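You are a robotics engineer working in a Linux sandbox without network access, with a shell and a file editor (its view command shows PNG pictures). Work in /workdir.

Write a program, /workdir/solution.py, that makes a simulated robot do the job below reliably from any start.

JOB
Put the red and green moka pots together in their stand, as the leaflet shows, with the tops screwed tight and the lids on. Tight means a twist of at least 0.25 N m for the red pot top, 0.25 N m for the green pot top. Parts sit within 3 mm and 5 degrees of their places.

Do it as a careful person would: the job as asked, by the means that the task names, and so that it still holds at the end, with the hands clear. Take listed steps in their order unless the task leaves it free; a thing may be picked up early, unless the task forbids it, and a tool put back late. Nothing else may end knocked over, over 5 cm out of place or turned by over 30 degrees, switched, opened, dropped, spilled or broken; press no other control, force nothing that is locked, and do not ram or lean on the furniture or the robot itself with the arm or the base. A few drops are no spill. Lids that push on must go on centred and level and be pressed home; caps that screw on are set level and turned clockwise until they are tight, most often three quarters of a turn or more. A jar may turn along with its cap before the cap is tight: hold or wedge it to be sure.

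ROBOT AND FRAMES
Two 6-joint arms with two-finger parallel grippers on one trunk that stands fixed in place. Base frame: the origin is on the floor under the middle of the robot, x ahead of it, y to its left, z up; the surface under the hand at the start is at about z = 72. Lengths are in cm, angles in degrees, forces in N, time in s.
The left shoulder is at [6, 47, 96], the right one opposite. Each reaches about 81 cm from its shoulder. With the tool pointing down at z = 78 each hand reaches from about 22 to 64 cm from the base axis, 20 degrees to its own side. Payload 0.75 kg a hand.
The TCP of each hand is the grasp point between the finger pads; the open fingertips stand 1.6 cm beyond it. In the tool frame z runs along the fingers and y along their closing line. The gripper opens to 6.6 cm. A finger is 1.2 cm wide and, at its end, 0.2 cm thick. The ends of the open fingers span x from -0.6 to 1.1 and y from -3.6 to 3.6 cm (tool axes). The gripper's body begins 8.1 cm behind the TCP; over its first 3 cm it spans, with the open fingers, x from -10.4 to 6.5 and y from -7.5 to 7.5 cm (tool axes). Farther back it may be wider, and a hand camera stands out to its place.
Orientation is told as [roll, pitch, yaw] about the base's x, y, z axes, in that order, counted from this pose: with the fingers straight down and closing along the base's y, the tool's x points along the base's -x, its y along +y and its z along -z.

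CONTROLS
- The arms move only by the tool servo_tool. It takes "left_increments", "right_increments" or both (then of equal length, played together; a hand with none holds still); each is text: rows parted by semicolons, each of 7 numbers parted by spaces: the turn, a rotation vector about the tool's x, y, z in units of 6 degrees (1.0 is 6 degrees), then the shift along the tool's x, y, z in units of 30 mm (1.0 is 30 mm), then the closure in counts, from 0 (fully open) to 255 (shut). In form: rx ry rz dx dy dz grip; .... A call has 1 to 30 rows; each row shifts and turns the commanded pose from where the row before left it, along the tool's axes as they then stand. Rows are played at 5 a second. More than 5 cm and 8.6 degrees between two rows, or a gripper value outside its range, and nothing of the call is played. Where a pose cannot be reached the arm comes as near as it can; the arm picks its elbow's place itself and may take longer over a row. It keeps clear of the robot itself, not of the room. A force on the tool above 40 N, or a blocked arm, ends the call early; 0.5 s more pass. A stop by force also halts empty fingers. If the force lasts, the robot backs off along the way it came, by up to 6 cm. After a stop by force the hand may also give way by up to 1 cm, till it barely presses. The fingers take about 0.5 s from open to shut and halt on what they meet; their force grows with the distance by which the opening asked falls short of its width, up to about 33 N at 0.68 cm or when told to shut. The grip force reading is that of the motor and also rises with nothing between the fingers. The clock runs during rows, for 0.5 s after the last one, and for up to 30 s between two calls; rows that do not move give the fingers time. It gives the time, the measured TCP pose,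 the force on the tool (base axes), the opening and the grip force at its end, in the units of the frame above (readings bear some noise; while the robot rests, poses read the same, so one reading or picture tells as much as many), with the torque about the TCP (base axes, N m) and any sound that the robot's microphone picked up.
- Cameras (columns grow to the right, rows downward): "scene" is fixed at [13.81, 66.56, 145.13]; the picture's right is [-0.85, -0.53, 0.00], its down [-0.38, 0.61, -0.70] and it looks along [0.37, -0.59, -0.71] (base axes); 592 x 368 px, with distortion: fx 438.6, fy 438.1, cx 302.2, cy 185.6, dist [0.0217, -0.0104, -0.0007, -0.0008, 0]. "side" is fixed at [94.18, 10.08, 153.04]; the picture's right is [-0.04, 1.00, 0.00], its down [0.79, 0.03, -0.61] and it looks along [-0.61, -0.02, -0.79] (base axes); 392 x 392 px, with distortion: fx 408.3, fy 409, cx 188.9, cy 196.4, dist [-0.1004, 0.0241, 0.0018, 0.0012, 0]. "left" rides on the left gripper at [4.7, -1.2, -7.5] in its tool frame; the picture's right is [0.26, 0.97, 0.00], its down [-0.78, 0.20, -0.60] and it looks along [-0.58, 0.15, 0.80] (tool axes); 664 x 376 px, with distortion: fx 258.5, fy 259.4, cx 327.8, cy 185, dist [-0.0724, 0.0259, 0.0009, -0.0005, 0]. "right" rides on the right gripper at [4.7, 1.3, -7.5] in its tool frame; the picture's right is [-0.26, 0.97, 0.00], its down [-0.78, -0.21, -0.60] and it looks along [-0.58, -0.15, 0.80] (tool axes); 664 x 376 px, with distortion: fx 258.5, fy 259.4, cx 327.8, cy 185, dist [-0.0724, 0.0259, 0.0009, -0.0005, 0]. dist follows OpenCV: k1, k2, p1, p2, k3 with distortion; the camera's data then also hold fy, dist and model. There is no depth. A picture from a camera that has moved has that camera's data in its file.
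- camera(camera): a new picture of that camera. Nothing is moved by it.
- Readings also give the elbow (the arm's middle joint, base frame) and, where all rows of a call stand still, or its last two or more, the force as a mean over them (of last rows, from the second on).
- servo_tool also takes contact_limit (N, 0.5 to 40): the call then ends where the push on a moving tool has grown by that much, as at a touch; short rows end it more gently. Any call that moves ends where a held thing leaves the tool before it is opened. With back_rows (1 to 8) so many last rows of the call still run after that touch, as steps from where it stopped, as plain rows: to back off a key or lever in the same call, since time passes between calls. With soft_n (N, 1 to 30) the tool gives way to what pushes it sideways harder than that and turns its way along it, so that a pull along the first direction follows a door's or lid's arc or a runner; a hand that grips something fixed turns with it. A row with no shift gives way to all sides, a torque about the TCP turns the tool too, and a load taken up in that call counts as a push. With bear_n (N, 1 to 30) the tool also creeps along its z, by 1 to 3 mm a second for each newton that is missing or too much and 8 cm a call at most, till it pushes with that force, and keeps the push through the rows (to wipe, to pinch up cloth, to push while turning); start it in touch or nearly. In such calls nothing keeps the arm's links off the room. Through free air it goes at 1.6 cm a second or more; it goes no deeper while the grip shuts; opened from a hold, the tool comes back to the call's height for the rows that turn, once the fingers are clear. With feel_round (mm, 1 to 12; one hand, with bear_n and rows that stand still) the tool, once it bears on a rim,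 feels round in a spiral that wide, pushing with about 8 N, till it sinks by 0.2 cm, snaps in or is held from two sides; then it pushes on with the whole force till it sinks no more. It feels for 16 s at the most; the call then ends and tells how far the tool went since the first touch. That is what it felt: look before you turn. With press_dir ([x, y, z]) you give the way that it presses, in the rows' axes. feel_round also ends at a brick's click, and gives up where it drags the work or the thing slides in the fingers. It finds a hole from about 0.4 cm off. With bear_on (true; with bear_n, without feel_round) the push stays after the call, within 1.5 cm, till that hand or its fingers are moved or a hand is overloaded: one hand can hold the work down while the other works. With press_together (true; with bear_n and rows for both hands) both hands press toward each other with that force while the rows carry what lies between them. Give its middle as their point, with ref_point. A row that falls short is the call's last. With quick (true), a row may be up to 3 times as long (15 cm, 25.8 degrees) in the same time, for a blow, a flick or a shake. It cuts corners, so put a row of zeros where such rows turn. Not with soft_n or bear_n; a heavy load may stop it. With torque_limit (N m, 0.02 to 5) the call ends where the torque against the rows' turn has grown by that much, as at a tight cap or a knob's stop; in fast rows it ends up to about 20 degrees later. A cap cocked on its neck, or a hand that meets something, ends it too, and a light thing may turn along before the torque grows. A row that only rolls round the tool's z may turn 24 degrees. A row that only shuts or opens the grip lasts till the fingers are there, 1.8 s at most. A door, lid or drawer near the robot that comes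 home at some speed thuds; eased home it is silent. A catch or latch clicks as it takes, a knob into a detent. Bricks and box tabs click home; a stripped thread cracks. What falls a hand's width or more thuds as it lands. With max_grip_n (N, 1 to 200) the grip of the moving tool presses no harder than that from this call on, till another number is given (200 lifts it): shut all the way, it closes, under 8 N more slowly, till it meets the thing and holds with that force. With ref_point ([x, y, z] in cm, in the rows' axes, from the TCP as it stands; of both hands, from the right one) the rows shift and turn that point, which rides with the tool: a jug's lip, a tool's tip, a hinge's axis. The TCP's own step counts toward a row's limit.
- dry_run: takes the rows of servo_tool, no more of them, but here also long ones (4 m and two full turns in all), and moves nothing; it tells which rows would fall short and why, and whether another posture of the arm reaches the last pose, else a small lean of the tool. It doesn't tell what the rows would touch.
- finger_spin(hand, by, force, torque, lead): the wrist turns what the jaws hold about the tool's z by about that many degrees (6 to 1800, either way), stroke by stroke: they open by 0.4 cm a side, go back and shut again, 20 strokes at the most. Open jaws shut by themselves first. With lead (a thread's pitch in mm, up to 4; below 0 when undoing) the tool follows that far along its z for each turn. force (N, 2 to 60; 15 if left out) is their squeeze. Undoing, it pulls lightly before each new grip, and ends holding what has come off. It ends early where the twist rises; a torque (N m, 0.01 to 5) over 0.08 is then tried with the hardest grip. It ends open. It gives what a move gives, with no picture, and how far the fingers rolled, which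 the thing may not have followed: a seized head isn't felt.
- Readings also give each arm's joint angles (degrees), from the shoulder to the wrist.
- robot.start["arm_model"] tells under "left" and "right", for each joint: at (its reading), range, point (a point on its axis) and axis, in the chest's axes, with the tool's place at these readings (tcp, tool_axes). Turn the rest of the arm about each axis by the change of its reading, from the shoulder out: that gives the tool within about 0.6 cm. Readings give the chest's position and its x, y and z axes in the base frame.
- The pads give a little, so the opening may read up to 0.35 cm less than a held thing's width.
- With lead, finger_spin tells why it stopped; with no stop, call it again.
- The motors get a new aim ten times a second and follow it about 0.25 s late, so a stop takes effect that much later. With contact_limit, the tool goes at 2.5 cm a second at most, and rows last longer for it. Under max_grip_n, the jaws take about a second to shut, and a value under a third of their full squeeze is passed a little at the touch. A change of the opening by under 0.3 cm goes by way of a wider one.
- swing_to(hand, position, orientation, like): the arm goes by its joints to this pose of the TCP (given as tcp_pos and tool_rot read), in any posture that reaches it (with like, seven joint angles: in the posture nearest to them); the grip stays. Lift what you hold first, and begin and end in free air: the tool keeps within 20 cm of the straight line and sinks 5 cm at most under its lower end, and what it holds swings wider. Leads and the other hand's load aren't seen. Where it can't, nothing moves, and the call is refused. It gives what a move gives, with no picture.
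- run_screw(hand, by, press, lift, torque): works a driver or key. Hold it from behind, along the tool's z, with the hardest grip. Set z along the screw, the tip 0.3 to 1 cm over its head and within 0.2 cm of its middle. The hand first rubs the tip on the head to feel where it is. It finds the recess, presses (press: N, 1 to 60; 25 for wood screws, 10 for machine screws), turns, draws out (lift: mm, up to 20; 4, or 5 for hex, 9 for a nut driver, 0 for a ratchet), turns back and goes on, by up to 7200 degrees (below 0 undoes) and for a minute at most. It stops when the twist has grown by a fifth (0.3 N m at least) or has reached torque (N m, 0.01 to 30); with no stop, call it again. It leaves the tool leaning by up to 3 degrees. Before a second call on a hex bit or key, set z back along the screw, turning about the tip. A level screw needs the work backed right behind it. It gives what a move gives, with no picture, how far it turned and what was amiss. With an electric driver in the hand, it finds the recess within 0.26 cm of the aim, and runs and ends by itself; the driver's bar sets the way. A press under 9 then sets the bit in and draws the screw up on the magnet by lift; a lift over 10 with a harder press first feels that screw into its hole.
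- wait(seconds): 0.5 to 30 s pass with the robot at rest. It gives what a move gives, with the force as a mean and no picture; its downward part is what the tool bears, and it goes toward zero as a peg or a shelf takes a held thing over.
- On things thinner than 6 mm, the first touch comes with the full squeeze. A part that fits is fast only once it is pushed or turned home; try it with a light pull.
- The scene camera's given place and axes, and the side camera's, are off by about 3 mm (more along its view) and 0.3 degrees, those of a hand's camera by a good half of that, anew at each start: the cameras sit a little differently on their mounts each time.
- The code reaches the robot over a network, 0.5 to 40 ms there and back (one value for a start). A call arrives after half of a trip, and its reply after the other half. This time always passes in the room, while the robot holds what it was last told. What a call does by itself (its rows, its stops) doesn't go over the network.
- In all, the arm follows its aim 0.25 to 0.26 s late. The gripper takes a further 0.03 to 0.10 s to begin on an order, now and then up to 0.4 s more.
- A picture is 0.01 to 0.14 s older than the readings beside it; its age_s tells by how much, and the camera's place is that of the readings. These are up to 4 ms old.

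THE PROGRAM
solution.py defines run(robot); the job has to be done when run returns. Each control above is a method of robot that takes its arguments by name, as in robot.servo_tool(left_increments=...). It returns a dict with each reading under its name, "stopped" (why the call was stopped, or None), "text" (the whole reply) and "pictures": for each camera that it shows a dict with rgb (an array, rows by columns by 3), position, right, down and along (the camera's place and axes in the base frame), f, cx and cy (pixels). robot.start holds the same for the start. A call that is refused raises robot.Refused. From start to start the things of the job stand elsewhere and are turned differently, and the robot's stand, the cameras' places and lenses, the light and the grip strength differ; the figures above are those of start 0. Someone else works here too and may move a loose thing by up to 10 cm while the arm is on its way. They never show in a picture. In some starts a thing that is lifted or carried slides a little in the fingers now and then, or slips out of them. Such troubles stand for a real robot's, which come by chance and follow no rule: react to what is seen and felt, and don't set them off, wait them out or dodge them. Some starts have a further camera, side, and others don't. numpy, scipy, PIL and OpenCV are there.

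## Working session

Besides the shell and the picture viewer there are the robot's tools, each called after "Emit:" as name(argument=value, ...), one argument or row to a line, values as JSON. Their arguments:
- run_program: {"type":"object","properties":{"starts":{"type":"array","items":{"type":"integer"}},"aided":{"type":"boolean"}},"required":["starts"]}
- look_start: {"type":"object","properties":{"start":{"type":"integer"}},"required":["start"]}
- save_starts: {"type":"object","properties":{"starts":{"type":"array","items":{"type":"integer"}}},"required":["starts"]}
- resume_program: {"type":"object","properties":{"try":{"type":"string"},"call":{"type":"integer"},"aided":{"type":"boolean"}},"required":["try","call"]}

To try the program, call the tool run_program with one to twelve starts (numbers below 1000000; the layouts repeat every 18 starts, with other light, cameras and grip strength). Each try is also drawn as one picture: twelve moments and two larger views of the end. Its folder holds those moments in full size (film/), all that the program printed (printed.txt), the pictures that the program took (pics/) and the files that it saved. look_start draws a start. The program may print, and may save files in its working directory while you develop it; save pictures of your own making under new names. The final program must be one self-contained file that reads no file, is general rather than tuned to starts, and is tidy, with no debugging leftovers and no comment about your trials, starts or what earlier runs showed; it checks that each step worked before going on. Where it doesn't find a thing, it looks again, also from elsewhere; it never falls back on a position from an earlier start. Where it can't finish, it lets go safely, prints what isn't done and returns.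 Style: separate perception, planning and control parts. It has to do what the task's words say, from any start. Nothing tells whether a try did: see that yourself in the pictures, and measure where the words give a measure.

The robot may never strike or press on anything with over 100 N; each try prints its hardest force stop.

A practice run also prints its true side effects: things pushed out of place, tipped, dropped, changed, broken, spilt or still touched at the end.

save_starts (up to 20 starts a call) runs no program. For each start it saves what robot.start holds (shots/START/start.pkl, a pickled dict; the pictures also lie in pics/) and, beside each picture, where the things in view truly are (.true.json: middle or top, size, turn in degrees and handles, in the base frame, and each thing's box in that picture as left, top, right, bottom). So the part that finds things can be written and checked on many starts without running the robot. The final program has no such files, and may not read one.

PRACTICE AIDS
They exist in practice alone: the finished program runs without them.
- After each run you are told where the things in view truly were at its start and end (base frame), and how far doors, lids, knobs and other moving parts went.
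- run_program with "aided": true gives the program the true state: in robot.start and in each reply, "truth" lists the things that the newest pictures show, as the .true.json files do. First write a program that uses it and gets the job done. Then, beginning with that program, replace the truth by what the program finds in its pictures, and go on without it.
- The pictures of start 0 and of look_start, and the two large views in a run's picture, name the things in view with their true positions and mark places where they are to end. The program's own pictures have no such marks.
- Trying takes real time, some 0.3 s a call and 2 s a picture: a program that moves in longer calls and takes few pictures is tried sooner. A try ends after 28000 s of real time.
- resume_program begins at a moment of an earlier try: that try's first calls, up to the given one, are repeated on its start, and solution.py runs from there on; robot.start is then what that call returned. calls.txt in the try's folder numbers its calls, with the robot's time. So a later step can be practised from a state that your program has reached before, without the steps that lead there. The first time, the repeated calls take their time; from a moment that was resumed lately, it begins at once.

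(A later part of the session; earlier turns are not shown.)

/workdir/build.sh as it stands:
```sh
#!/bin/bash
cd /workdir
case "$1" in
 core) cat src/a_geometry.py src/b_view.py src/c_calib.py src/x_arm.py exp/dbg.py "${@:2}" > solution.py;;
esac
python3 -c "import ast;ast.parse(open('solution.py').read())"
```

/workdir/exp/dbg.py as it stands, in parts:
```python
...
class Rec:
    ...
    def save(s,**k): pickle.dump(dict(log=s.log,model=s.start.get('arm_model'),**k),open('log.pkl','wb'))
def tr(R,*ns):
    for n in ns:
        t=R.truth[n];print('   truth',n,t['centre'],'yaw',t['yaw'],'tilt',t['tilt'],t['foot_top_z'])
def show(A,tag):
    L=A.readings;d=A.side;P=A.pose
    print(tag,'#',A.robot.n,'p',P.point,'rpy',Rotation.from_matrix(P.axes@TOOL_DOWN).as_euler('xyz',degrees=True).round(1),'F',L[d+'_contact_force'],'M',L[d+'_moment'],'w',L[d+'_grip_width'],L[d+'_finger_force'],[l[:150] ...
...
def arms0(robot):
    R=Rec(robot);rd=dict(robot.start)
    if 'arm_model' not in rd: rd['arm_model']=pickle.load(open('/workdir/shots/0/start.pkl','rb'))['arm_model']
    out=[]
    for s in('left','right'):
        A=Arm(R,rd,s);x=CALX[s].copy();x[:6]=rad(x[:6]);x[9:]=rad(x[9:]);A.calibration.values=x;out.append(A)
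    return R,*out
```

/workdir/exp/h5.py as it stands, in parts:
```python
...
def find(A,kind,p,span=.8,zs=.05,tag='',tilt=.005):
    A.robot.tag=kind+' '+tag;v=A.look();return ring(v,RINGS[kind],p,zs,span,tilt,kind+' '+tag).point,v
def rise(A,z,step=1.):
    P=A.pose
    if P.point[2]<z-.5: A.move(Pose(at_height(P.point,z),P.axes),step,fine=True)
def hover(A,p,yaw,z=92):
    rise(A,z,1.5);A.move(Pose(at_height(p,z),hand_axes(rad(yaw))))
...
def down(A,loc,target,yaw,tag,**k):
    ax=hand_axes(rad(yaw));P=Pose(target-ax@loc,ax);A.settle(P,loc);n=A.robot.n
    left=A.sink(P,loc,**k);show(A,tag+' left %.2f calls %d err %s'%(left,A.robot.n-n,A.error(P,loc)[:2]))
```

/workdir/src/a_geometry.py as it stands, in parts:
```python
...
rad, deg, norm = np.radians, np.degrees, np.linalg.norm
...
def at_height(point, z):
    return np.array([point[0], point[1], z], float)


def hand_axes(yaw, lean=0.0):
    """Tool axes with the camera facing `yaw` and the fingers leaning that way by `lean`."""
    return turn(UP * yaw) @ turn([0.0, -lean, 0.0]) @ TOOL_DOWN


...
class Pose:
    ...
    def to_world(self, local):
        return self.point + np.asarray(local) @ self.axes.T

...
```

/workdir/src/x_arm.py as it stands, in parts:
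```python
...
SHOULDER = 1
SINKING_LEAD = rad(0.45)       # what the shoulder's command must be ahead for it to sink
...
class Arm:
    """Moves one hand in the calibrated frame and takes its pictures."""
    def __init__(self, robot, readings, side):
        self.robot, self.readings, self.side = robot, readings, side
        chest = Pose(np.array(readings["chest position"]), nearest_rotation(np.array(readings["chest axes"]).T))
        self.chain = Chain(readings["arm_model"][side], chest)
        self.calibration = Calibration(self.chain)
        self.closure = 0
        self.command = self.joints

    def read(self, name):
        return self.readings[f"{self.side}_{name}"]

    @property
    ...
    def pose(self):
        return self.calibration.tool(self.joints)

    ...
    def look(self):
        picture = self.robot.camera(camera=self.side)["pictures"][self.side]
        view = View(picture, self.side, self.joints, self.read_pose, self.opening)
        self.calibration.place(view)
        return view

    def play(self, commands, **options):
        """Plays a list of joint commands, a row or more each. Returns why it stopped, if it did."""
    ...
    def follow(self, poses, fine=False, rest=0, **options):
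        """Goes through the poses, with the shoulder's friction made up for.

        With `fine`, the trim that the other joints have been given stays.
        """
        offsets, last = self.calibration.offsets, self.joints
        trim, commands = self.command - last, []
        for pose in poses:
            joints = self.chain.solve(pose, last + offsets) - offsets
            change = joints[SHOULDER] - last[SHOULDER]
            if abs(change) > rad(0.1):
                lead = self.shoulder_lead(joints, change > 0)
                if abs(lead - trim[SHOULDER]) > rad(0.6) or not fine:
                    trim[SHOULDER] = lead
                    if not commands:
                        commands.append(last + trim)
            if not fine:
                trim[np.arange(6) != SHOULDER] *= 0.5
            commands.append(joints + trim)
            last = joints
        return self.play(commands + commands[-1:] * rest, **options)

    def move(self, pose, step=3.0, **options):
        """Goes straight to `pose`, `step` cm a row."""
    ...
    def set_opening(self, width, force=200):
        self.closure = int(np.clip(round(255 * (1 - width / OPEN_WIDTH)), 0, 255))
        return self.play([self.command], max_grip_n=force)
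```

Emit:
run_program(
  starts=[0],
  aided=true,
)

```text
start 0: the program ran to its end; ended at 264 s after 292 calls; force stops 0; side effects: pot large top is still touched; pot large top does not stay where it was left; picture: runs/012_start0/film.png
truly, at the start (base frame, cm): pot stand middle [44.9, 9.1, 74.4], turned -90.0 degrees; large boiler middle [33.3, 22.7, 76.3], turned -90.0 degrees; large filled funnel middle [57.7, 32.9, 75.9], turned -165.0 degrees; large gasket middle [33.4, 4.5, 73.6], turned -90.0 degrees; large filter plate middle [55.8, 23.1, 74.5], turned -90.0 degrees; red pot lid middle [31.0, 32.5, 74.7], turned -89.0 degrees; small boiler middle [36.0, -4.4, 75.9], turned -176.0 degrees; small filled funnel middle [55.4, -13.8, 75.5], turned 5.0 degrees; small gasket middle [33.3, 13.5, 73.6], turned -90.0 degrees; small filter plate middle [55.9, -4.9, 74.5], turned -90.0 degrees; green pot lid middle [35.3, -14.2, 74.7], turned 121.0 degrees; red pot top middle [45.8, 30.1, 76.9], turned -180.0 degrees; green pot top middle [46.1, -11.9, 76.4], turned -180.0 degrees; moka parts board middle [44.4, 9.1, 73.4], turned -90.0 degrees; walnut divider middle [37.7, -32.5, 73.0], turned -90.0 degrees; walnut divider middle [55.0, -32.5, 73.0], turned -90.0 degrees
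truly, at the end (base frame, cm): pot stand middle [44.9, 9.1, 74.4], turned -90.0 degrees; large boiler middle [44.9, 15.0, 77.8], turned -80.0 degrees; large filled funnel middle [45.0, 15.0, 78.4], turned -179.0 degrees; large gasket middle [45.0, 15.0, 81.0], turned -60.0 degrees; large filter plate middle [45.1, 15.0, 81.8], turned -94.0 degrees; red pot lid middle [31.0, 32.5, 74.7], turned -89.0 degrees; small boiler middle [36.0, -4.4, 75.9], turned -176.0 degrees; small filled funnel middle [55.4, -13.8, 75.5], turned 5.0 degrees; small gasket middle [33.3, 13.5, 73.6], turned -90.0 degrees; small filter plate middle [55.9, -4.9, 74.5], turned -90.0 degrees; green pot lid middle [35.3, -14.2, 74.7], turned 121.0 degrees; red pot top middle [45.2, 16.4, 87.8], turned -90.0 degrees; green pot top middle [46.1, -11.9, 76.4], turned -180.0 degrees; moka parts board middle [44.4, 9.1, 73.4], turned -90.0 degrees; walnut divider middle [37.7, -32.5, 73.0], turned -90.0 degrees; moka leaflet middle [76.7, 9.1, 85.3], turned -80.0 degrees
e boiler [45.0, 15.0, 77.8] yaw -80.0 tilt 0 [74.7, 80.9]
  ring gasket pre [33.15  4.81 73.13] tilt [-0.05  0.02] sup 0.88 seen 1.00
grip gasket left 0.04 # 171 p [33.07  4.76 74.91] rpy [ -0.1  -0.  -60. ] F [1.3, -1.0, 4.7] M [0.12, 0.17, -0.05] w 5.23 9.9 
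  ring gasket gripped [33.13  4.8  73.11] tilt [ 0.07 -0.13] sup 0.89 seen 0.85
  local [0.01 0.07 1.81]
  ring gasket held [44.74 14.93 83.19] tilt [0.05 0.03] sup 0.69 seen 0.85
  local [-0.03  0.04  1.8 ]
gasket left 0.69 calls 14 err [-0.04  0.02] # 192 p [44.76 15.27 82.29] rpy [ -0.1  -0.2 -30.4] F [0.7, -1.0, 11.7] M [0.27, 0.21, 0.03] w 5.23 9.6 
risen # 194 p [44.67 15.38 84.83] rpy [ -0.1  -0.2 -29.9] F [-0.9, 0.9, -6.1] M [-0.12, -0.14, 0.01] w 6.58 0.1 
  ring gasket placed [44.75 15.34 80.6 ] tilt [ 0.73 -0.23] sup 0.74 seen 1.00
   truth large gasket [45.0, 15.0, 81.0] yaw -60.0 tilt 0 [80.6, 81.4]
   truth large boiler [45.0, 15.0, 77.8] yaw -80.0 tilt 0 [74.7, 80.9]
  ring plate pre [55.48 23.56 73.76] tilt [0.05 0.  ] sup 0.66 seen 1.00
grip plate left 0.06 # 235 p [55.33 23.61 75.64] rpy [  0.1   0.3 -25.2] F [0.2, 0.3, 2.6] M [0.13, 0.16, -0.07] w 1.09 16.0 
  ring plate gripped [55.53 23.57 73.75] tilt [-0.  0.] sup 0.83 seen 0.43
  local [-0.2   0.05  1.88]
  ring plate held [44.84 15.09 83.7 ] tilt [ 0.03 -0.01] sup 0.70 seen 0.47
  local [-0.15  0.01  1.9 ]
plate left 0.78 calls 20 err [-0.08  0.08] # 262 p [44.69 15.33 82.99] rpy [ -0.2  -0.3 -29.9] F [2.0, -1.3, 8.6] M [-0.17, -0.1, 0.0] w 1.09 16.4 
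risen # 264 p [44.3  15.65 84.75] rpy [ -0.2   0.3 -29.8] F [0.0, 0.6, -6.5] M [-0.07, -0.21, -0.06] w 6.55 0.2 
  ring plate placed [44.74 15.33 81.24] tilt [-1.65  2.05] sup 0.79 seen 1.00
   truth large filter plate [45.1, 15.0, 81.8] yaw -94.0 tilt 0 [81.2, 82.4]
   truth large gasket [45.0, 15.0, 81.0] yaw -60.0 tilt 0 [80.6, 81.4]
   truth large boiler [44.9, 15.0, 77.8] yaw -80.0 tilt 0 [74.7, 80.9]
  ring top pre [43.9  30.4  73.14] tilt [0.02 0.05] sup 0.88 seen 1.00
grip top left -0.10 # 287 p [43.83 30.4  79.6 ] rpy [ 0.1  0.1 -0. ] F [0.4, -0.2, 7.6] M [0.33, 0.12, -0.02] w 6.1 33.4 
  ring top gripped [43.88 30.44 73.13] tilt [0.02 0.04] sup 0.78 seen 0.68
  local [-0.06  0.03  6.47]
  ring top held [44.89 15.08 84.1 ] tilt [-0.02 -0.07] sup 0.64 seen 0.68
  local [-0.07  0.03  6.45]
top over # 292 p [44.91 15.07 90.54] rpy [-0.   0.5 90. ] F [2.4, -2.7, 3.1] M [0.08, 0.18, 0.03] w 6.1 33.1 
array([44.75, 15.34, 80.6 ]) array([-0.07,  0.03,  6.45]) 81.30000000000001
```

```bash
cd /workdir; d=$(ls -d runs/* | tail -1); cut -c1-180 $d/printed.txt | head -34
```

```text
  stand [44.62  9.4  73.08] -89.39 sup 0.80 seen 0.65 [44.9, 9.1, 74.4] -90.0
  ring boiler pre [33.02 22.96 73.17] tilt [-0.1  -0.01] sup 0.72 seen 1.00
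grip boiler left -0.06 # 31 p [32.96 22.95 78.03] rpy [ -0.1  -0.1 -39.6] F [-3.2, 2.0, 5.3] M [-0.21, -0.11, -0.03] w 5.88 20.3 
  ring boiler gripped [32.98 23.   73.18] tilt [ 0.   -0.09] sup 0.72 seen 0.82
  local [0.03 0.06 4.85]
  ring boiler held [44.6  15.08 77.66] tilt [0.04 0.01] sup 0.74 seen 0.83
  local [0.02 0.09 4.86]
  stand [44.56  9.39 73.1 ] -89.55 sup 0.66 seen 0.30 [44.9, 9.1, 74.4] -90.0
boiler left 0.62 calls 24 err [-0.14  0.04] # 64 p [44.65 15.28 79.46] rpy [  0.1  -0.2 -29.9] F [3.8, -2.1, 8.2] M [0.11, 0.28, -0.01] w 5.85 18.5 
risen # 66 p [44.34 15.51 84.66] rpy [  0.2   0.1 -30. ] F [-1.3, 0.9, -5.4] M [-0.13, -0.17, 0.03] w 6.6 0.1 
  ring boiler placed [44.72 15.31 74.67] tilt [-0.06  0.02] sup 0.81 seen 1.00
   truth large boiler [45.0, 15.0, 77.8] yaw -80.0 tilt 0 [74.7, 80.9]
   truth pot stand [44.9, 9.1, 74.4] yaw -90.0 tilt 0 [73.2, 75.6]
  ring funnel pre [57.36 33.25 73.13] tilt [-0.02  0.02] sup 0.86 seen 1.00
grip funnel left -0.05 # 96 p [57.39 33.25 79.39] rpy [ -0.   -0.1 -14.8] F [3.5, -0.8, 5.3] M [0.04, 0.1, 0.01] w 4.64 10.1 
  ring funnel gripped [57.35 33.29 73.13] tilt [ 0.   -0.02] sup 0.81 seen 0.80
  local [0.07 0.03 6.26]
  ring funnel held [44.86 15.12 81.94] tilt [-0.04  0.02] sup 0.75 seen 0.78
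  local [0.08 0.06 6.23]
funnel left 0.06 calls 24 err [-0.02 -0.02] # 127 p [44.76 15.24 82.7 ] rpy [  0.   -0.1 -30. ] F [2.3, -1.7, 2.9] M [0.19, 0.15, -0.06] w 4.64 9.4 
risen # 129 p [44.5  15.43 84.93] rpy [  0.    0.1 -29.8] F [-2.3, 1.4, -6.1] M [-0.14, -0.15, 0.01] w 6.55 0.0 
  ring funnel placed [44.77 15.3  75.67] tilt [-0.07  0.02] sup 0.62 seen 1.00
   truth large filled funnel [45.0, 15.0, 78.4] yaw -180.0 tilt 0 [75.7, 81.0]
   truth large boiler [45.0, 15.0, 77.8] yaw -80.0 tilt 0 [74.7, 80.9]
  ring gasket pre [33.15  4.81 73.13] tilt [-0.05  0.02] sup 0.88 seen 1.00
grip gasket left 0.04 # 171 p [33.07  4.76 74.91] rpy [ -0.1  -0.  -60. ] F [1.3, -1.0, 4.7] M [0.12, 0.17, -0.05] w 5.23 9.9 
  ring gasket gripped [33.13  4.8  73.11] tilt [ 0.07 -0.13] sup 0.89 seen 0.85
  local [0.01 0.07 1.81]
  ring gasket held [44.74 14.93 83.19] tilt [0.05 0.03] sup 0.69 seen 0.85
  local [-0.03  0.04  1.8 ]
gasket left 0.69 calls 14 err [-0.04  0.02] # 192 p [44.76 15.27 82.29] rpy [ -0.1  -0.2 -30.4] F [0.7, -1.0, 11.7] M [0.27, 0.21, 0.03] w 5.23 9.6 
risen # 194 p [44.67 15.38 84.83] rpy [ -0.1  -0.2 -29.9] F [-0.9, 0.9, -6.1] M [-0.12, -0.14, 0.01] w 6.58 0.1 
  ring gasket placed [44.75 15.34 80.6 ] tilt [ 0.73 -0.23] sup 0.74 seen 1.00
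   truth large gasket [45.0, 15.0, 81.0] yaw -60.0 tilt 0 [80.6, 81.4]
```

```bash
cd /workdir
cat > exp/e10.py <<'E'
def run(robot):
    R,A,B=arms0(robot);A.closure=255;loc=np.array([-.07,.03,6.45]);c=np.array([44.72,15.33,79.])
    A.command[1]+=SINKING_LEAD
    down(A,loc,c,90,'top',force=9);print('foot',A.pose.to_world(loc))
    def st(tag):
        R.tag=tag;A.look();show(A,tag);tr(R,'red pot top','large boiler','pot stand')
    st('down')
    for i in range(10):
        r=R.servo_tool(left_increments=';'.join(['0 0 1 0 0 0 255']*5),bear_n=8,torque_limit=.5);A.readings.update(r)
        st('turn %d'%i)
        if r['stopped']: break
    R.save()
E
./build.sh core exp/h5.py exp/e10.py
```

```text
(no output)
```

Emit:
resume_program(
  try="runs/012_start0",
  call=292,
  aided=true,
)

```text
start 0: the program ran to its end; ended at 308 s after 57 calls; force stops 0; side effects: pot large top is still touched; picture: runs/013_start0/film.png
truly, at the start (base frame, cm): pot stand middle [44.9, 9.1, 74.4], turned -90.0 degrees; large boiler middle [33.3, 22.7, 76.3], turned -90.0 degrees; large filled funnel middle [57.7, 32.9, 75.9], turned -165.0 degrees; large gasket middle [33.4, 4.5, 73.6], turned -90.0 degrees; large filter plate middle [55.8, 23.1, 74.5], turned -90.0 degrees; red pot lid middle [31.0, 32.5, 74.7], turned -89.0 degrees; small boiler middle [36.0, -4.4, 75.9], turned -176.0 degrees; small filled funnel middle [55.4, -13.8, 75.5], turned 5.0 degrees; small gasket middle [33.3, 13.5, 73.6], turned -90.0 degrees; small filter plate middle [55.9, -4.9, 74.5], turned -90.0 degrees; green pot lid middle [35.3, -14.2, 74.7], turned 121.0 degrees; red pot top middle [45.8, 30.1, 76.9], turned -180.0 degrees; green pot top middle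 [46.1, -11.9, 76.4], turned -180.0 degrees; moka parts board middle [44.4, 9.1, 73.4], turned -90.0 degrees; walnut divider middle [37.7, -32.5, 73.0], turned -90.0 degrees; walnut divider middle [55.0, -32.5, 73.0], turned -90.0 degrees
truly, at the end (base frame, cm): pot stand middle [44.9, 9.1, 74.4], turned -90.0 degrees; large boiler middle [45.1, 15.0, 77.8], turned -81.0 degrees; large filled funnel middle [45.1, 15.0, 78.3], turned -180.0 degrees; large gasket middle [45.1, 15.0, 81.0], turned -62.0 degrees; large filter plate middle [45.0, 15.1, 81.9], turned -93.0 degrees; red pot lid middle [31.0, 32.5, 74.7], turned -89.0 degrees; small boiler middle [36.0, -4.4, 75.9], turned -176.0 degrees; small filled funnel middle [55.4, -13.8, 75.5], turned 5.0 degrees; small gasket middle [33.3, 13.5, 73.6], turned -90.0 degrees; small filter plate middle [55.9, -4.9, 74.5], turned -90.0 degrees; green pot lid middle [35.3, -14.2, 74.7], turned 120.0 degrees; red pot top middle [43.7, 15.8, 83.5], turned -30.0 degrees; green pot top middle [46.1, -11.9, 76.4], turned -180.0 degrees; moka parts board middle [44.4, 9.1, 73.4], turned -90.0 degrees; walnut divider middle [37.7, -32.5, 73.0], turned -90.0 degrees; moka leaflet middle [76.7, 9.1, 85.3], turned -80.0 degrees
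0, -0.3, 6.9] M [-0.14, 0.04, 0.1] w 6.11 33.1 
   truth red pot top [46.7, 15.0, 83.6] yaw -179.0 tilt 0 [79.9, 87.4]
   truth large boiler [45.1, 15.0, 77.8] yaw -79.0 tilt 0 [74.7, 80.9]
   truth pot stand [44.9, 9.1, 74.4] yaw -90.0 tilt 0 [73.2, 75.6]
turn 3 # 45 p [44.74 15.33 86.19] rpy [ -0.   -0.2 -29.6] F [0.4, -0.8, 11.1] M [0.0, 0.37, 0.11] w 6.11 33.2 
   truth red pot top [46.5, 14.2, 83.6] yaw 150.0 tilt 0 [79.9, 87.4]
   truth large boiler [45.1, 15.0, 77.8] yaw -79.0 tilt 0 [74.7, 80.9]
   truth pot stand [44.9, 9.1, 74.4] yaw -90.0 tilt 0 [73.2, 75.6]
turn 4 # 47 p [44.77 15.33 86.15] rpy [  0.1  -0.2 -59.6] F [-0.3, -0.6, 9.0] M [-0.19, 0.2, 0.06] w 6.11 32.7 
   truth red pot top [45.9, 13.6, 83.6] yaw 120.0 tilt 0 [79.9, 87.4]
   truth large boiler [45.1, 15.0, 77.8] yaw -80.0 tilt 0 [74.7, 80.9]
   truth pot stand [44.9, 9.1, 74.4] yaw -90.0 tilt 0 [73.2, 75.6]
turn 5 # 49 p [44.79 15.41 86.12] rpy [  0.2  -0.1 -89.7] F [2.2, -1.5, 9.7] M [0.01, 0.48, 0.1] w 6.11 33.1 
   truth red pot top [45.1, 13.4, 83.6] yaw 90.0 tilt 0 [79.9, 87.3]
   truth large boiler [45.1, 15.0, 77.8] yaw -80.0 tilt 0 [74.7, 80.9]
   truth pot stand [44.9, 9.1, 74.4] yaw -90.0 tilt 0 [73.2, 75.6]
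turn 6 # 51 p [44.86 15.44 86.11] rpy [   0.3    0.1 -119.3] F [3.2, -3.1, 11.3] M [0.16, 0.46, 0.06] w 6.11 33.2 
   truth red pot top [44.3, 13.6, 83.6] yaw 61.0 tilt 0 [79.8, 87.3]
   truth large boiler [45.1, 15.0, 77.8] yaw -80.0 tilt 0 [74.7, 80.9]
   truth pot stand [44.9, 9.1, 74.4] yaw -90.0 tilt 0 [73.2, 75.6]
turn 7 # 53 p [44.91 15.4  86.09] rpy [   0.4    0.3 -149.3] F [-5.3, 4.0, 4.0] M [-0.37, -0.22, 0.09] w 6.11 32.3 
   truth red pot top [43.7, 14.2, 83.5] yaw 31.0 tilt 0 [79.8, 87.3]
   truth large boiler [45.1, 15.0, 77.8] yaw -81.0 tilt 0 [74.7, 80.9]
   truth pot stand [44.9, 9.1, 74.4] yaw -90.0 tilt 0 [73.2, 75.6]
turn 8 # 55 p [44.96 15.31 86.02] rpy [   0.3    0.7 -179.7] F [-2.5, 0.5, 9.6] M [-0.07, -0.12, 0.0] w 6.11 32.9 
   truth red pot top [43.5, 15.0, 83.5] yaw 0.0 tilt 0 [79.8, 87.2]
   truth large boiler [45.1, 15.0, 77.8] yaw -81.0 tilt 0 [74.7, 80.9]
   truth pot stand [44.9, 9.1, 74.4] yaw -90.0 tilt 0 [73.2, 75.6]
turn 9 # 57 p [44.96 15.22 86.  ] rpy [  0.1   0.9 150.2] F [2.4, -3.0, 11.6] M [-0.09, 0.05, 0.03] w 6.11 33.0 
   truth red pot top [43.7, 15.8, 83.5] yaw -30.0 tilt 0 [79.8, 87.2]
   truth large boiler [45.1, 15.0, 77.8] yaw -81.0 tilt 0 [74.7, 80.9]
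   truth pot stand [44.9, 9.1, 74.4] yaw -90.0 tilt 0 [73.2, 75.6]
```

```bash
cd /workdir; d=$(ls -d runs/* | tail -1); cut -c1-280 $d/printed.txt | head -26
```

```text
top left 0.85 calls 28 err [-0.05  0.13] # 36 p [44.77 15.17 86.3 ] rpy [-0.2  0.3 90. ] F [8.8, -9.4, 11.9] M [0.18, 0.5, 0.01] w 6.11 32.9 
foot [44.77 15.2  79.85]
down # 37 p [44.77 15.17 86.3 ] rpy [-0.2  0.3 90. ] F [8.8, -9.4, 11.9] M [0.18, 0.5, 0.01] w 6.11 32.9 
   truth red pot top [45.0, 16.6, 83.7] yaw -90.0 tilt 0 [80.0, 87.5]
   truth large boiler [45.1, 15.0, 77.8] yaw -79.0 tilt 0 [74.7, 80.9]
   truth pot stand [44.9, 9.1, 74.4] yaw -90.0 tilt 0 [73.2, 75.6]
turn 0 # 39 p [44.71 15.21 86.27] rpy [-0.2  0.  60.1] F [2.2, -5.2, 11.1] M [0.19, 0.27, 0.04] w 6.11 33.0 
   truth red pot top [45.8, 16.4, 83.7] yaw -120.0 tilt 0 [80.0, 87.4]
   truth large boiler [45.1, 15.0, 77.8] yaw -79.0 tilt 0 [74.7, 80.9]
   truth pot stand [44.9, 9.1, 74.4] yaw -90.0 tilt 0 [73.2, 75.6]
turn 1 # 41 p [44.7  15.24 86.24] rpy [-0.2 -0.  30.3] F [3.8, -5.1, 10.2] M [0.2, 0.32, 0.09] w 6.11 32.9 
   truth red pot top [46.4, 15.8, 83.7] yaw -150.0 tilt 0 [80.0, 87.4]
   truth large boiler [45.1, 15.0, 77.8] yaw -79.0 tilt 0 [74.7, 80.9]
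   truth pot stand [44.9, 9.1, 74.4] yaw -90.0 tilt 0 [73.2, 75.6]
turn 2 # 43 p [44.69 15.29 86.21] rpy [-0.1 -0.1  0.4] F [-1.0, -0.3, 6.9] M [-0.14, 0.04, 0.1] w 6.11 33.1 
   truth red pot top [46.7, 15.0, 83.6] yaw -179.0 tilt 0 [79.9, 87.4]
   truth large boiler [45.1, 15.0, 77.8] yaw -79.0 tilt 0 [74.7, 80.9]
   truth pot stand [44.9, 9.1, 74.4] yaw -90.0 tilt 0 [73.2, 75.6]
turn 3 # 45 p [44.74 15.33 86.19] rpy [ -0.   -0.2 -29.6] F [0.4, -0.8, 11.1] M [0.0, 0.37, 0.11] w 6.11 33.2 
   truth red pot top [46.5, 14.2, 83.6] yaw 150.0 tilt 0 [79.9, 87.4]
   truth large boiler [45.1, 15.0, 77.8] yaw -79.0 tilt 0 [74.7, 80.9]
   truth pot stand [44.9, 9.1, 74.4] yaw -90.0 tilt 0 [73.2, 75.6]
turn 4 # 47 p [44.77 15.33 86.15] rpy [  0.1  -0.2 -59.6] F [-0.3, -0.6, 9.0] M [-0.19, 0.2, 0.06] w 6.11 32.7 
   truth red pot top [45.9, 13.6, 83.6] yaw 120.0 tilt 0 [79.9, 87.4]
   truth large boiler [45.1, 15.0, 77.8] yaw -80.0 tilt 0 [74.7, 80.9]
   truth pot stand [44.9, 9.1, 74.4] yaw -90.0 tilt 0 [73.2, 75.6]
```

```bash
cd /workdir; tail -2 runs/013_start0/calls.txt; cat > exp/e11.py <<'E'
def run(robot):
    R,A,B=arms0(robot);A.closure=255;c=np.array([44.75,15.33,86.1])
    def st(tag):
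        R.tag=tag;A.look();show(A,tag);print('      ',[(R.truth[n]['yaw'],R.truth[n]['centre']) for n in('red pot top','large boiler','pot stand')],R.truth['red pot top']['foot_top_z'])
    A.set_opening(6.6);rise(A,90.5,.5);st('risen')
    for y in(-150,-90,-30): A.move(Pose(at_height(c,92),hand_axes(rad(y))))
    A.move(Pose(at_height(c,89.5),hand_axes(rad(-30))),.7);c2,_=find(A,'top',at_height(c,79.7));c=at_height(c2,86.1)
    down(A,np.zeros(3),c,-30,'regrip');A.set_opening(0,40);st('regrip')
    for i in range(12):
        r=R.servo_tool(left_increments=';'.join(['0 0 .5 0 0 0 255']*5),bear_n=8,torque_limit=.8);A.readings.update(r)
        st('turn %d'%i)
        if r['stopped']: break
    R.save()
E
./build.sh core exp/h5.py exp/e11.py
```

```text
348 307.5 s servo_tool
349 307.6 s camera
```

Emit:
resume_program(
  try="runs/013_start0",
  call=349,
  aided=true,
)

```text
start 0: the program ran to its end; ended at 346 s after 40 calls; force stops 0; side effects: pot large top is still touched; picture: runs/014_start0/film.png
truly, at the start (base frame, cm): pot stand middle [44.9, 9.1, 74.4], turned -90.0 degrees; large boiler middle [33.3, 22.7, 76.3], turned -90.0 degrees; large filled funnel middle [57.7, 32.9, 75.9], turned -165.0 degrees; large gasket middle [33.4, 4.5, 73.6], turned -90.0 degrees; large filter plate middle [55.8, 23.1, 74.5], turned -90.0 degrees; red pot lid middle [31.0, 32.5, 74.7], turned -89.0 degrees; small boiler middle [36.0, -4.4, 75.9], turned -176.0 degrees; small filled funnel middle [55.4, -13.8, 75.5], turned 5.0 degrees; small gasket middle [33.3, 13.5, 73.6], turned -90.0 degrees; small filter plate middle [55.9, -4.9, 74.5], turned -90.0 degrees; green pot lid middle [35.3, -14.2, 74.7], turned 121.0 degrees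; red pot top middle [45.8, 30.1, 76.9], turned -180.0 degrees; green pot top middle [46.1, -11.9, 76.4], turned -180.0 degrees; moka parts board middle [44.4, 9.1, 73.4], turned -90.0 degrees; walnut divider middle [37.7, -32.5, 73.0], turned -90.0 degrees; walnut divider middle [55.0, -32.5, 73.0], turned -90.0 degrees
truly, at the end (base frame, cm): pot stand middle [44.9, 9.2, 74.4], turned -90.0 degrees; large boiler middle [45.0, 15.4, 77.9], turned -86.0 degrees; large gasket middle [45.2, 15.5, 81.2], turned -67.0 degrees; large filter plate middle [45.2, 15.6, 82.0], turned -98.0 degrees; red pot lid middle [31.0, 32.5, 74.7], turned -89.0 degrees; small boiler middle [36.0, -4.4, 75.9], turned -176.0 degrees; small filled funnel middle [55.4, -13.7, 75.5], turned 5.0 degrees; small gasket middle [33.3, 13.5, 73.6], turned -90.0 degrees; small filter plate middle [55.9, -4.8, 74.5], turned -90.0 degrees; green pot lid middle [35.3, -14.2, 74.7], turned 121.0 degrees; red pot top middle [46.9, 15.9, 83.4], turned -166.0 degrees; green pot top middle [46.1, -11.9, 76.4], turned -180.0 degrees; moka parts board middle [44.4, 9.1, 73.4], turned -90.0 degrees; walnut divider middle [37.7, -32.5, 73.0], turned -90.0 degrees; moka leaflet middle [76.7, 9.1, 85.3], turned -80.0 degrees; red napkin middle [51.1, 44.3, 73.6]
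0, [45.1, 15.0, 77.8]), (-90.0, [45.0, 9.1, 74.4])] [79.8, 87.2]
turn 1 # 20 p [45.42 15.82 86.33] rpy [  0.5   0.3 -59. ] F [5.0, -1.9, 7.9] M [0.13, 0.19, 0.03] w 0.0 26.4 
       [(-25.0, [43.5, 15.6, 83.5]), (-81.0, [45.0, 14.9, 77.8]), (-90.0, [45.0, 9.1, 74.4])] [79.7, 87.3]
turn 2 # 22 p [45.55 15.8  86.06] rpy [  0.7   0.  -74.3] F [4.8, -1.0, 10.4] M [0.2, 0.13, -0.03] w 0.0 25.7 
       [(-32.0, [43.5, 15.8, 83.5]), (-82.0, [45.0, 14.9, 77.8]), (-90.0, [45.0, 9.1, 74.4])] [79.7, 87.3]
turn 3 # 24 p [45.62 15.7  86.06] rpy [  0.8  -0.1 -89.1] F [3.0, -0.3, 10.1] M [-0.06, -0.15, 0.06] w 0.0 25.9 
       [(-45.0, [43.7, 16.2, 83.5]), (-83.0, [44.9, 15.0, 77.9]), (-90.0, [44.9, 9.1, 74.4])] [79.7, 87.3]
turn 4 # 26 p [45.48 15.6  86.06] rpy [   0.7    0.1 -104. ] F [-1.6, 1.9, 8.4] M [-0.12, -0.34, 0.08] w 0.0 25.8 
       [(-60.0, [43.9, 16.6, 83.5]), (-84.0, [44.8, 15.0, 77.9]), (-90.0, [44.9, 9.1, 74.4])] [79.6, 87.4]
turn 5 # 28 p [45.49 15.41 86.06] rpy [   1.     0.1 -119. ] F [7.3, -5.4, 12.1] M [0.16, -0.04, 0.08] w 0.0 25.6 
       [(-75.0, [44.3, 16.8, 83.5]), (-85.0, [44.8, 15.1, 77.9]), (-90.0, [44.9, 9.1, 74.4])] [79.6, 87.4]
turn 6 # 30 p [45.43 15.3  86.08] rpy [   1.     0.4 -134.3] F [7.2, -7.3, 10.1] M [-0.02, -0.08, 0.08] w 0.0 24.9 
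       [(-90.0, [44.7, 17.1, 83.5]), (-85.0, [44.8, 15.2, 77.9]), (-90.0, [44.9, 9.1, 74.4])] [79.5, 87.4]
turn 7 # 32 p [45.35 15.21 86.06] rpy [   0.8    0.6 -149.3] F [5.9, -6.3, 11.6] M [0.03, -0.11, 0.07] w 0.0 25.3 
       [(-105.0, [45.2, 17.1, 83.5]), (-85.0, [44.8, 15.3, 77.9]), (-90.0, [44.9, 9.1, 74.4])] [79.5, 87.5]
turn 8 # 34 p [45.26 15.1  86.06] rpy [   0.7    0.6 -164.3] F [-3.0, -1.8, 8.8] M [-0.3, -0.43, 0.07] w 0.0 25.4 
       [(-121.0, [45.7, 17.0, 83.5]), (-86.0, [44.8, 15.3, 77.9]), (-90.0, [44.9, 9.1, 74.4])] [79.4, 87.5]
turn 9 # 36 p [45.12 14.98 86.06] rpy [   0.6    0.7 -179.3] F [-4.4, -0.2, 8.1] M [-0.35, -0.52, 0.09] w 0.0 25.8 
       [(-136.0, [46.2, 16.8, 83.4]), (-86.0, [44.9, 15.4, 77.9]), (-90.0, [44.9, 9.1, 74.4])] [79.4, 87.5]
turn 10 # 38 p [45.   14.81 86.03] rpy [  0.6   0.8 165.3] F [0.1, -5.0, 14.1] M [-0.11, -0.25, 0.1] w 0.0 25.8 
       [(-151.0, [46.6, 16.3, 83.4]), (-86.0, [44.9, 15.4, 77.9]), (-90.0, [44.9, 9.2, 74.4])] [79.4, 87.4]
turn 11 # 40 p [44.88 14.75 86.02] rpy [  0.3   0.7 150.5] F [4.2, -8.5, 14.2] M [-0.07, -0.02, 0.05] w 0.0 25.3 
       [(-166.0, [46.9, 15.9, 83.4]), (-86.0, [45.0, 15.4, 77.9]), (-90.0, [44.9, 9.2, 74.4])] [79.4, 87.4]
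```

```bash
cd /workdir; d=$(ls -d runs/* | tail -1); cut -c1-280 $d/printed.txt | head -14
```

```text
risen # 3 p [44.56 15.71 88.9 ] rpy [ -0.5  -1.  150.1] F [-0.5, 0.6, -5.5] M [-0.15, -0.13, -0.04] w 6.61 0.0 
       [(-29.0, [43.7, 15.8, 83.5]), (-82.0, [45.1, 15.0, 77.8]), (-90.0, [44.9, 9.1, 74.4])] [79.8, 87.2]
  ring top  [44.88 15.27 79.71] tilt [ 0.04 -0.02] sup 0.79 seen 0.94
regrip left 2.48 calls 0 err [-0.   -0.03] # 14 p [44.88 15.3  88.58] rpy [ -0.2   0.3 -30. ] F [1.2, -3.7, 13.0] M [-0.33, 0.29, -0.09] w 6.61 0.0 
regrip # 16 p [45.18 15.87 88.13] rpy [  0.7   0.8 -29.5] F [2.1, -1.5, 4.4] M [0.12, 0.17, -0.03] w 0.0 26.2 
       [(-25.0, [43.7, 15.7, 83.5]), (-81.0, [45.1, 15.0, 77.8]), (-90.0, [45.0, 9.1, 74.4])] [79.8, 87.2]
turn 0 # 18 p [45.26 15.78 86.93] rpy [  0.4   0.5 -44.3] F [4.8, -1.8, 7.4] M [0.16, 0.14, 0.01] w 0.0 25.3 
       [(-25.0, [43.6, 15.6, 83.5]), (-81.0, [45.1, 15.0, 77.8]), (-90.0, [45.0, 9.1, 74.4])] [79.8, 87.2]
turn 1 # 20 p [45.42 15.82 86.33] rpy [  0.5   0.3 -59. ] F [5.0, -1.9, 7.9] M [0.13, 0.19, 0.03] w 0.0 26.4 
       [(-25.0, [43.5, 15.6, 83.5]), (-81.0, [45.0, 14.9, 77.8]), (-90.0, [45.0, 9.1, 74.4])] [79.7, 87.3]
turn 2 # 22 p [45.55 15.8  86.06] rpy [  0.7   0.  -74.3] F [4.8, -1.0, 10.4] M [0.2, 0.13, -0.03] w 0.0 25.7 
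       [(-32.0, [43.5, 15.8, 83.5]), (-82.0, [45.0, 14.9, 77.8]), (-90.0, [45.0, 9.1, 74.4])] [79.7, 87.3]
turn 3 # 24 p [45.62 15.7  86.06] rpy [  0.8  -0.1 -89.1] F [3.0, -0.3, 10.1] M [-0.06, -0.15, 0.06] w 0.0 25.9 
       [(-45.0, [43.7, 16.2, 83.5]), (-83.0, [44.9, 15.0, 77.9]), (-90.0, [44.9, 9.1, 74.4])] [79.7, 87.3]
```

```bash
cd /workdir; python3 - <<'E'
s=open('/workdir/src/x_arm.py').read()
s=s.replace("""        self.command = self.joints

    def read(""","""        self.command, self.command_known = self.joints, False

    def read(""")
s=s.replace("""                self.command = self.joints
                return reply["stopped"]
        self.command = commands[-1]
        return None
""","""                self.command, self.command_known = self.joints, False
                return reply["stopped"]
        self.command = commands[-1]
        return None
""")
s=s.replace("""        return self.play(commands + commands[-1:] * rest, **options)
""","""        before = self.joints
        stopped = self.play(commands + commands[-1:] * rest, **options)
        travel = (self.joints - before)[SHOULDER]
        if not (stopped or self.command_known) and abs(travel) > rad(1.0):
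            self.command, self.command_known = self.joints, True
            self.command[SHOULDER] += trim[SHOULDER]
        return stopped
""")
open('/workdir/src/x_arm.py','w').write(s)
s=open('/workdir/exp/h5.py').read()
s=s.replace("""    P=A.pose
    if P.point[2]<z-.5: A.move(Pose(at_height(P.point,z),P.axes),step,fine=True)""","""    P=A.pose
    for k in range(3):
        if A.pose.point[2]<z-.7: A.move(Pose(at_height(P.point,z),P.axes),step,fine=True)""")
open('/workdir/exp/h5.py','w').write(s)
E
./build.sh core exp/h5.py exp/e11.py
```

```text
(no output)
```

Emit:
resume_program(
  try="runs/013_start0",
  call=349,
  aided=true,
)

```text
start 0: the program ran to its end; ended at 361 s after 59 calls; force stops 0; side effects: pot large top is still touched; picture: runs/015_start0/film.png
truly, at the start (base frame, cm): pot stand middle [44.9, 9.1, 74.4], turned -90.0 degrees; large boiler middle [33.3, 22.7, 76.3], turned -90.0 degrees; large filled funnel middle [57.7, 32.9, 75.9], turned -165.0 degrees; large gasket middle [33.4, 4.5, 73.6], turned -90.0 degrees; large filter plate middle [55.8, 23.1, 74.5], turned -90.0 degrees; red pot lid middle [31.0, 32.5, 74.7], turned -89.0 degrees; small boiler middle [36.0, -4.4, 75.9], turned -176.0 degrees; small filled funnel middle [55.4, -13.8, 75.5], turned 5.0 degrees; small gasket middle [33.3, 13.5, 73.6], turned -90.0 degrees; small filter plate middle [55.9, -4.9, 74.5], turned -90.0 degrees; green pot lid middle [35.3, -14.2, 74.7], turned 121.0 degrees; red pot top middle [45.8, 30.1, 76.9], turned -180.0 degrees; green pot top middle [46.1, -11.9, 76.4], turned -180.0 degrees; moka parts board middle [44.4, 9.1, 73.4], turned -90.0 degrees; walnut divider middle [37.7, -32.5, 73.0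], turned -90.0 degrees; walnut divider middle [55.0, -32.5, 73.0], turned -90.0 degrees
truly, at the end (base frame, cm): pot stand middle [45.0, 9.0, 74.4], turned -90.0 degrees; large boiler middle [45.1, 15.0, 77.8], turned -84.0 degrees; red pot lid middle [31.0, 32.5, 74.7], turned -89.0 degrees; small boiler middle [36.0, -4.4, 75.9], turned -176.0 degrees; small filled funnel middle [55.4, -13.8, 75.5], turned 5.0 degrees; small gasket middle [33.3, 13.5, 73.6], turned -90.0 degrees; small filter plate middle [55.9, -4.9, 74.5], turned -90.0 degrees; green pot lid middle [35.3, -14.2, 74.7], turned 120.0 degrees; red pot top middle [46.5, 14.2, 83.3], turned 152.0 degrees; green pot top middle [46.1, -11.9, 76.4], turned -180.0 degrees; moka parts board middle [44.4, 9.1, 73.4], turned -90.0 degrees; walnut divider middle [37.7, -32.5, 73.0], turned -90.0 degrees; moka leaflet middle [76.7, 9.1, 85.3], turned -80.0 degrees; red napkin middle [51.1, 44.3, 73.6]; yellow bar cloth middle [35.3, 45.5, 74.1]; walnut divider middle [55.0, -32.5, 73.0], turned -90.0 degrees
.0, [45.1, 15.0, 77.8]), (-90.0, [45.0, 9.1, 74.4])] [79.8, 87.2]
turn 1 # 39 p [44.84 15.27 85.9 ] rpy [  0.2  -0.3 -59.5] F [4.7, -3.9, 11.7] M [-0.17, 0.27, 0.05] w 6.05 33.1 
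       [(-58.0, [44.3, 16.3, 83.5]), (-83.0, [45.1, 15.0, 77.8]), (-90.0, [45.0, 9.1, 74.4])] [79.7, 87.2]
turn 2 # 41 p [44.83 15.29 85.88] rpy [  0.2  -0.2 -74.7] F [0.8, -0.8, 13.7] M [0.1, 0.43, 0.05] w 6.05 32.1 
       [(-74.0, [44.7, 16.5, 83.5]), (-83.0, [45.1, 15.0, 77.8]), (-90.0, [45.0, 9.1, 74.4])] [79.7, 87.2]
turn 3 # 43 p [44.83 15.31 85.87] rpy [  0.3  -0.1 -89.5] F [0.2, 0.1, 10.2] M [-0.06, 0.46, 0.1] w 6.05 33.2 
       [(-88.0, [45.1, 16.6, 83.4]), (-83.0, [45.1, 15.0, 77.8]), (-90.0, [45.0, 9.1, 74.4])] [79.7, 87.2]
turn 4 # 45 p [44.86 15.32 85.85] rpy [   0.3    0.  -104.6] F [0.9, -0.5, 11.4] M [0.17, 0.37, 0.04] w 6.05 32.7 
       [(-104.0, [45.5, 16.5, 83.4]), (-83.0, [45.1, 15.0, 77.8]), (-90.0, [45.0, 9.1, 74.4])] [79.7, 87.1]
turn 5 # 47 p [44.87 15.31 85.83] rpy [   0.4    0.1 -119.7] F [-1.0, 0.5, 11.4] M [0.27, 0.37, 0.01] w 6.05 32.6 
       [(-119.0, [45.9, 16.4, 83.4]), (-83.0, [45.1, 15.0, 77.8]), (-90.0, [45.0, 9.0, 74.4])] [79.7, 87.1]
turn 6 # 49 p [44.9  15.32 85.82] rpy [   0.4    0.1 -134.8] F [-1.1, 0.8, 10.9] M [0.3, 0.36, 0.03] w 6.05 32.6 
       [(-134.0, [46.2, 16.1, 83.4]), (-84.0, [45.1, 15.0, 77.8]), (-90.0, [45.0, 9.0, 74.4])] [79.7, 87.1]
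turn 7 # 51 p [44.9  15.31 85.79] rpy [   0.3    0.3 -150. ] F [-0.3, 0.1, 11.2] M [0.32, 0.22, 0.06] w 6.05 33.1 
       [(-149.0, [46.5, 15.8, 83.4]), (-84.0, [45.1, 15.0, 77.8]), (-90.0, [45.0, 9.0, 74.4])] [79.7, 87.1]
turn 8 # 53 p [44.93 15.3  85.78] rpy [   0.3    0.4 -164.9] F [3.0, -2.7, 12.5] M [0.31, 0.25, 0.08] w 6.05 33.3 
       [(-164.0, [46.7, 15.4, 83.4]), (-84.0, [45.1, 15.0, 77.8]), (-90.0, [45.0, 9.0, 74.4])] [79.7, 87.1]
turn 9 # 55 p [44.93 15.27 85.76] rpy [   0.3    0.4 -179.8] F [2.5, -2.9, 9.3] M [0.15, 0.15, 0.01] w 6.05 32.6 
       [(-179.0, [46.7, 15.0, 83.4]), (-84.0, [45.1, 15.0, 77.8]), (-90.0, [45.0, 9.0, 74.4])] [79.7, 87.1]
turn 10 # 57 p [44.93 15.23 85.75] rpy [  0.4   0.6 165.2] F [2.2, -2.2, 11.2] M [0.14, 0.09, -0.01] w 6.05 33.3 
       [(166.0, [46.7, 14.6, 83.3]), (-84.0, [45.1, 15.0, 77.8]), (-90.0, [45.0, 9.0, 74.4])] [79.6, 87.1]
turn 11 # 59 p [44.93 15.2  85.73] rpy [  0.1   0.7 150.6] F [4.3, -3.3, 12.2] M [-0.05, 0.31, 0.05] w 6.07 33.4 
       [(152.0, [46.5, 14.2, 83.3]), (-84.0, [45.1, 15.0, 77.8]), (-90.0, [45.0, 9.0, 74.4])] [79.6, 87.0]
```

```bash
cd /workdir; d=$(ls -d runs/* | tail -1); cut -c1-280 $d/printed.txt | head -14
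```

```text
risen # 4 p [44.97 15.36 90.46] rpy [ -0.2   0.8 150.2] F [-1.5, 0.6, -5.0] M [-0.03, 0.05, 0.0] w 6.62 0.1 
       [(-29.0, [43.7, 15.8, 83.5]), (-82.0, [45.1, 15.0, 77.8]), (-90.0, [44.9, 9.1, 74.4])] [79.8, 87.2]
  ring top  [44.83 15.35 79.73] tilt [0.05 0.04] sup 0.89 seen 1.00
regrip left -0.13 calls 22 err [ 0.01 -0.06] # 33 p [44.82 15.4  85.97] rpy [  0.2   0.1 -30.1] F [3.4, -2.5, 3.4] M [0.09, 0.19, 0.05] w 6.62 0.0 
regrip # 35 p [44.8  15.38 85.96] rpy [  0.2   0.1 -30.2] F [1.6, -1.3, 5.6] M [0.23, -0.1, 0.01] w 6.05 32.6 
       [(-29.0, [43.7, 15.8, 83.5]), (-82.0, [45.1, 15.0, 77.8]), (-90.0, [44.9, 9.1, 74.4])] [79.8, 87.2]
turn 0 # 37 p [44.88 15.26 85.92] rpy [  0.1  -0.4 -44.7] F [4.4, -4.6, 13.0] M [-0.07, 0.21, 0.09] w 6.05 33.2 
       [(-44.0, [44.0, 16.1, 83.5]), (-83.0, [45.1, 15.0, 77.8]), (-90.0, [45.0, 9.1, 74.4])] [79.8, 87.2]
turn 1 # 39 p [44.84 15.27 85.9 ] rpy [  0.2  -0.3 -59.5] F [4.7, -3.9, 11.7] M [-0.17, 0.27, 0.05] w 6.05 33.1 
       [(-58.0, [44.3, 16.3, 83.5]), (-83.0, [45.1, 15.0, 77.8]), (-90.0, [45.0, 9.1, 74.4])] [79.7, 87.2]
turn 2 # 41 p [44.83 15.29 85.88] rpy [  0.2  -0.2 -74.7] F [0.8, -0.8, 13.7] M [0.1, 0.43, 0.05] w 6.05 32.1 
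       [(-74.0, [44.7, 16.5, 83.5]), (-83.0, [45.1, 15.0, 77.8]), (-90.0, [45.0, 9.1, 74.4])] [79.7, 87.2]
turn 3 # 43 p [44.83 15.31 85.87] rpy [  0.3  -0.1 -89.5] F [0.2, 0.1, 10.2] M [-0.06, 0.46, 0.1] w 6.05 33.2 
       [(-88.0, [45.1, 16.6, 83.4]), (-83.0, [45.1, 15.0, 77.8]), (-90.0, [45.0, 9.1, 74.4])] [79.7, 87.2]
```

```bash
cd /workdir; tail -1 runs/015_start0/calls.txt; sed -e 's/for y in(-150,-90,-30)/for y in(-150,-90,-30,30,90,128)/; s/hand_axes(rad(-30))/hand_axes(rad(128))/; s/c,-30,/c,128,/; s/range(12)/range(22)/; s/79.7/79.55/; s/86.1/85.95/g' exp/e11.py > exp/e12.py; ./build.sh core exp/h5.py exp/e12.py
```

```text
408 361.4 s camera
```

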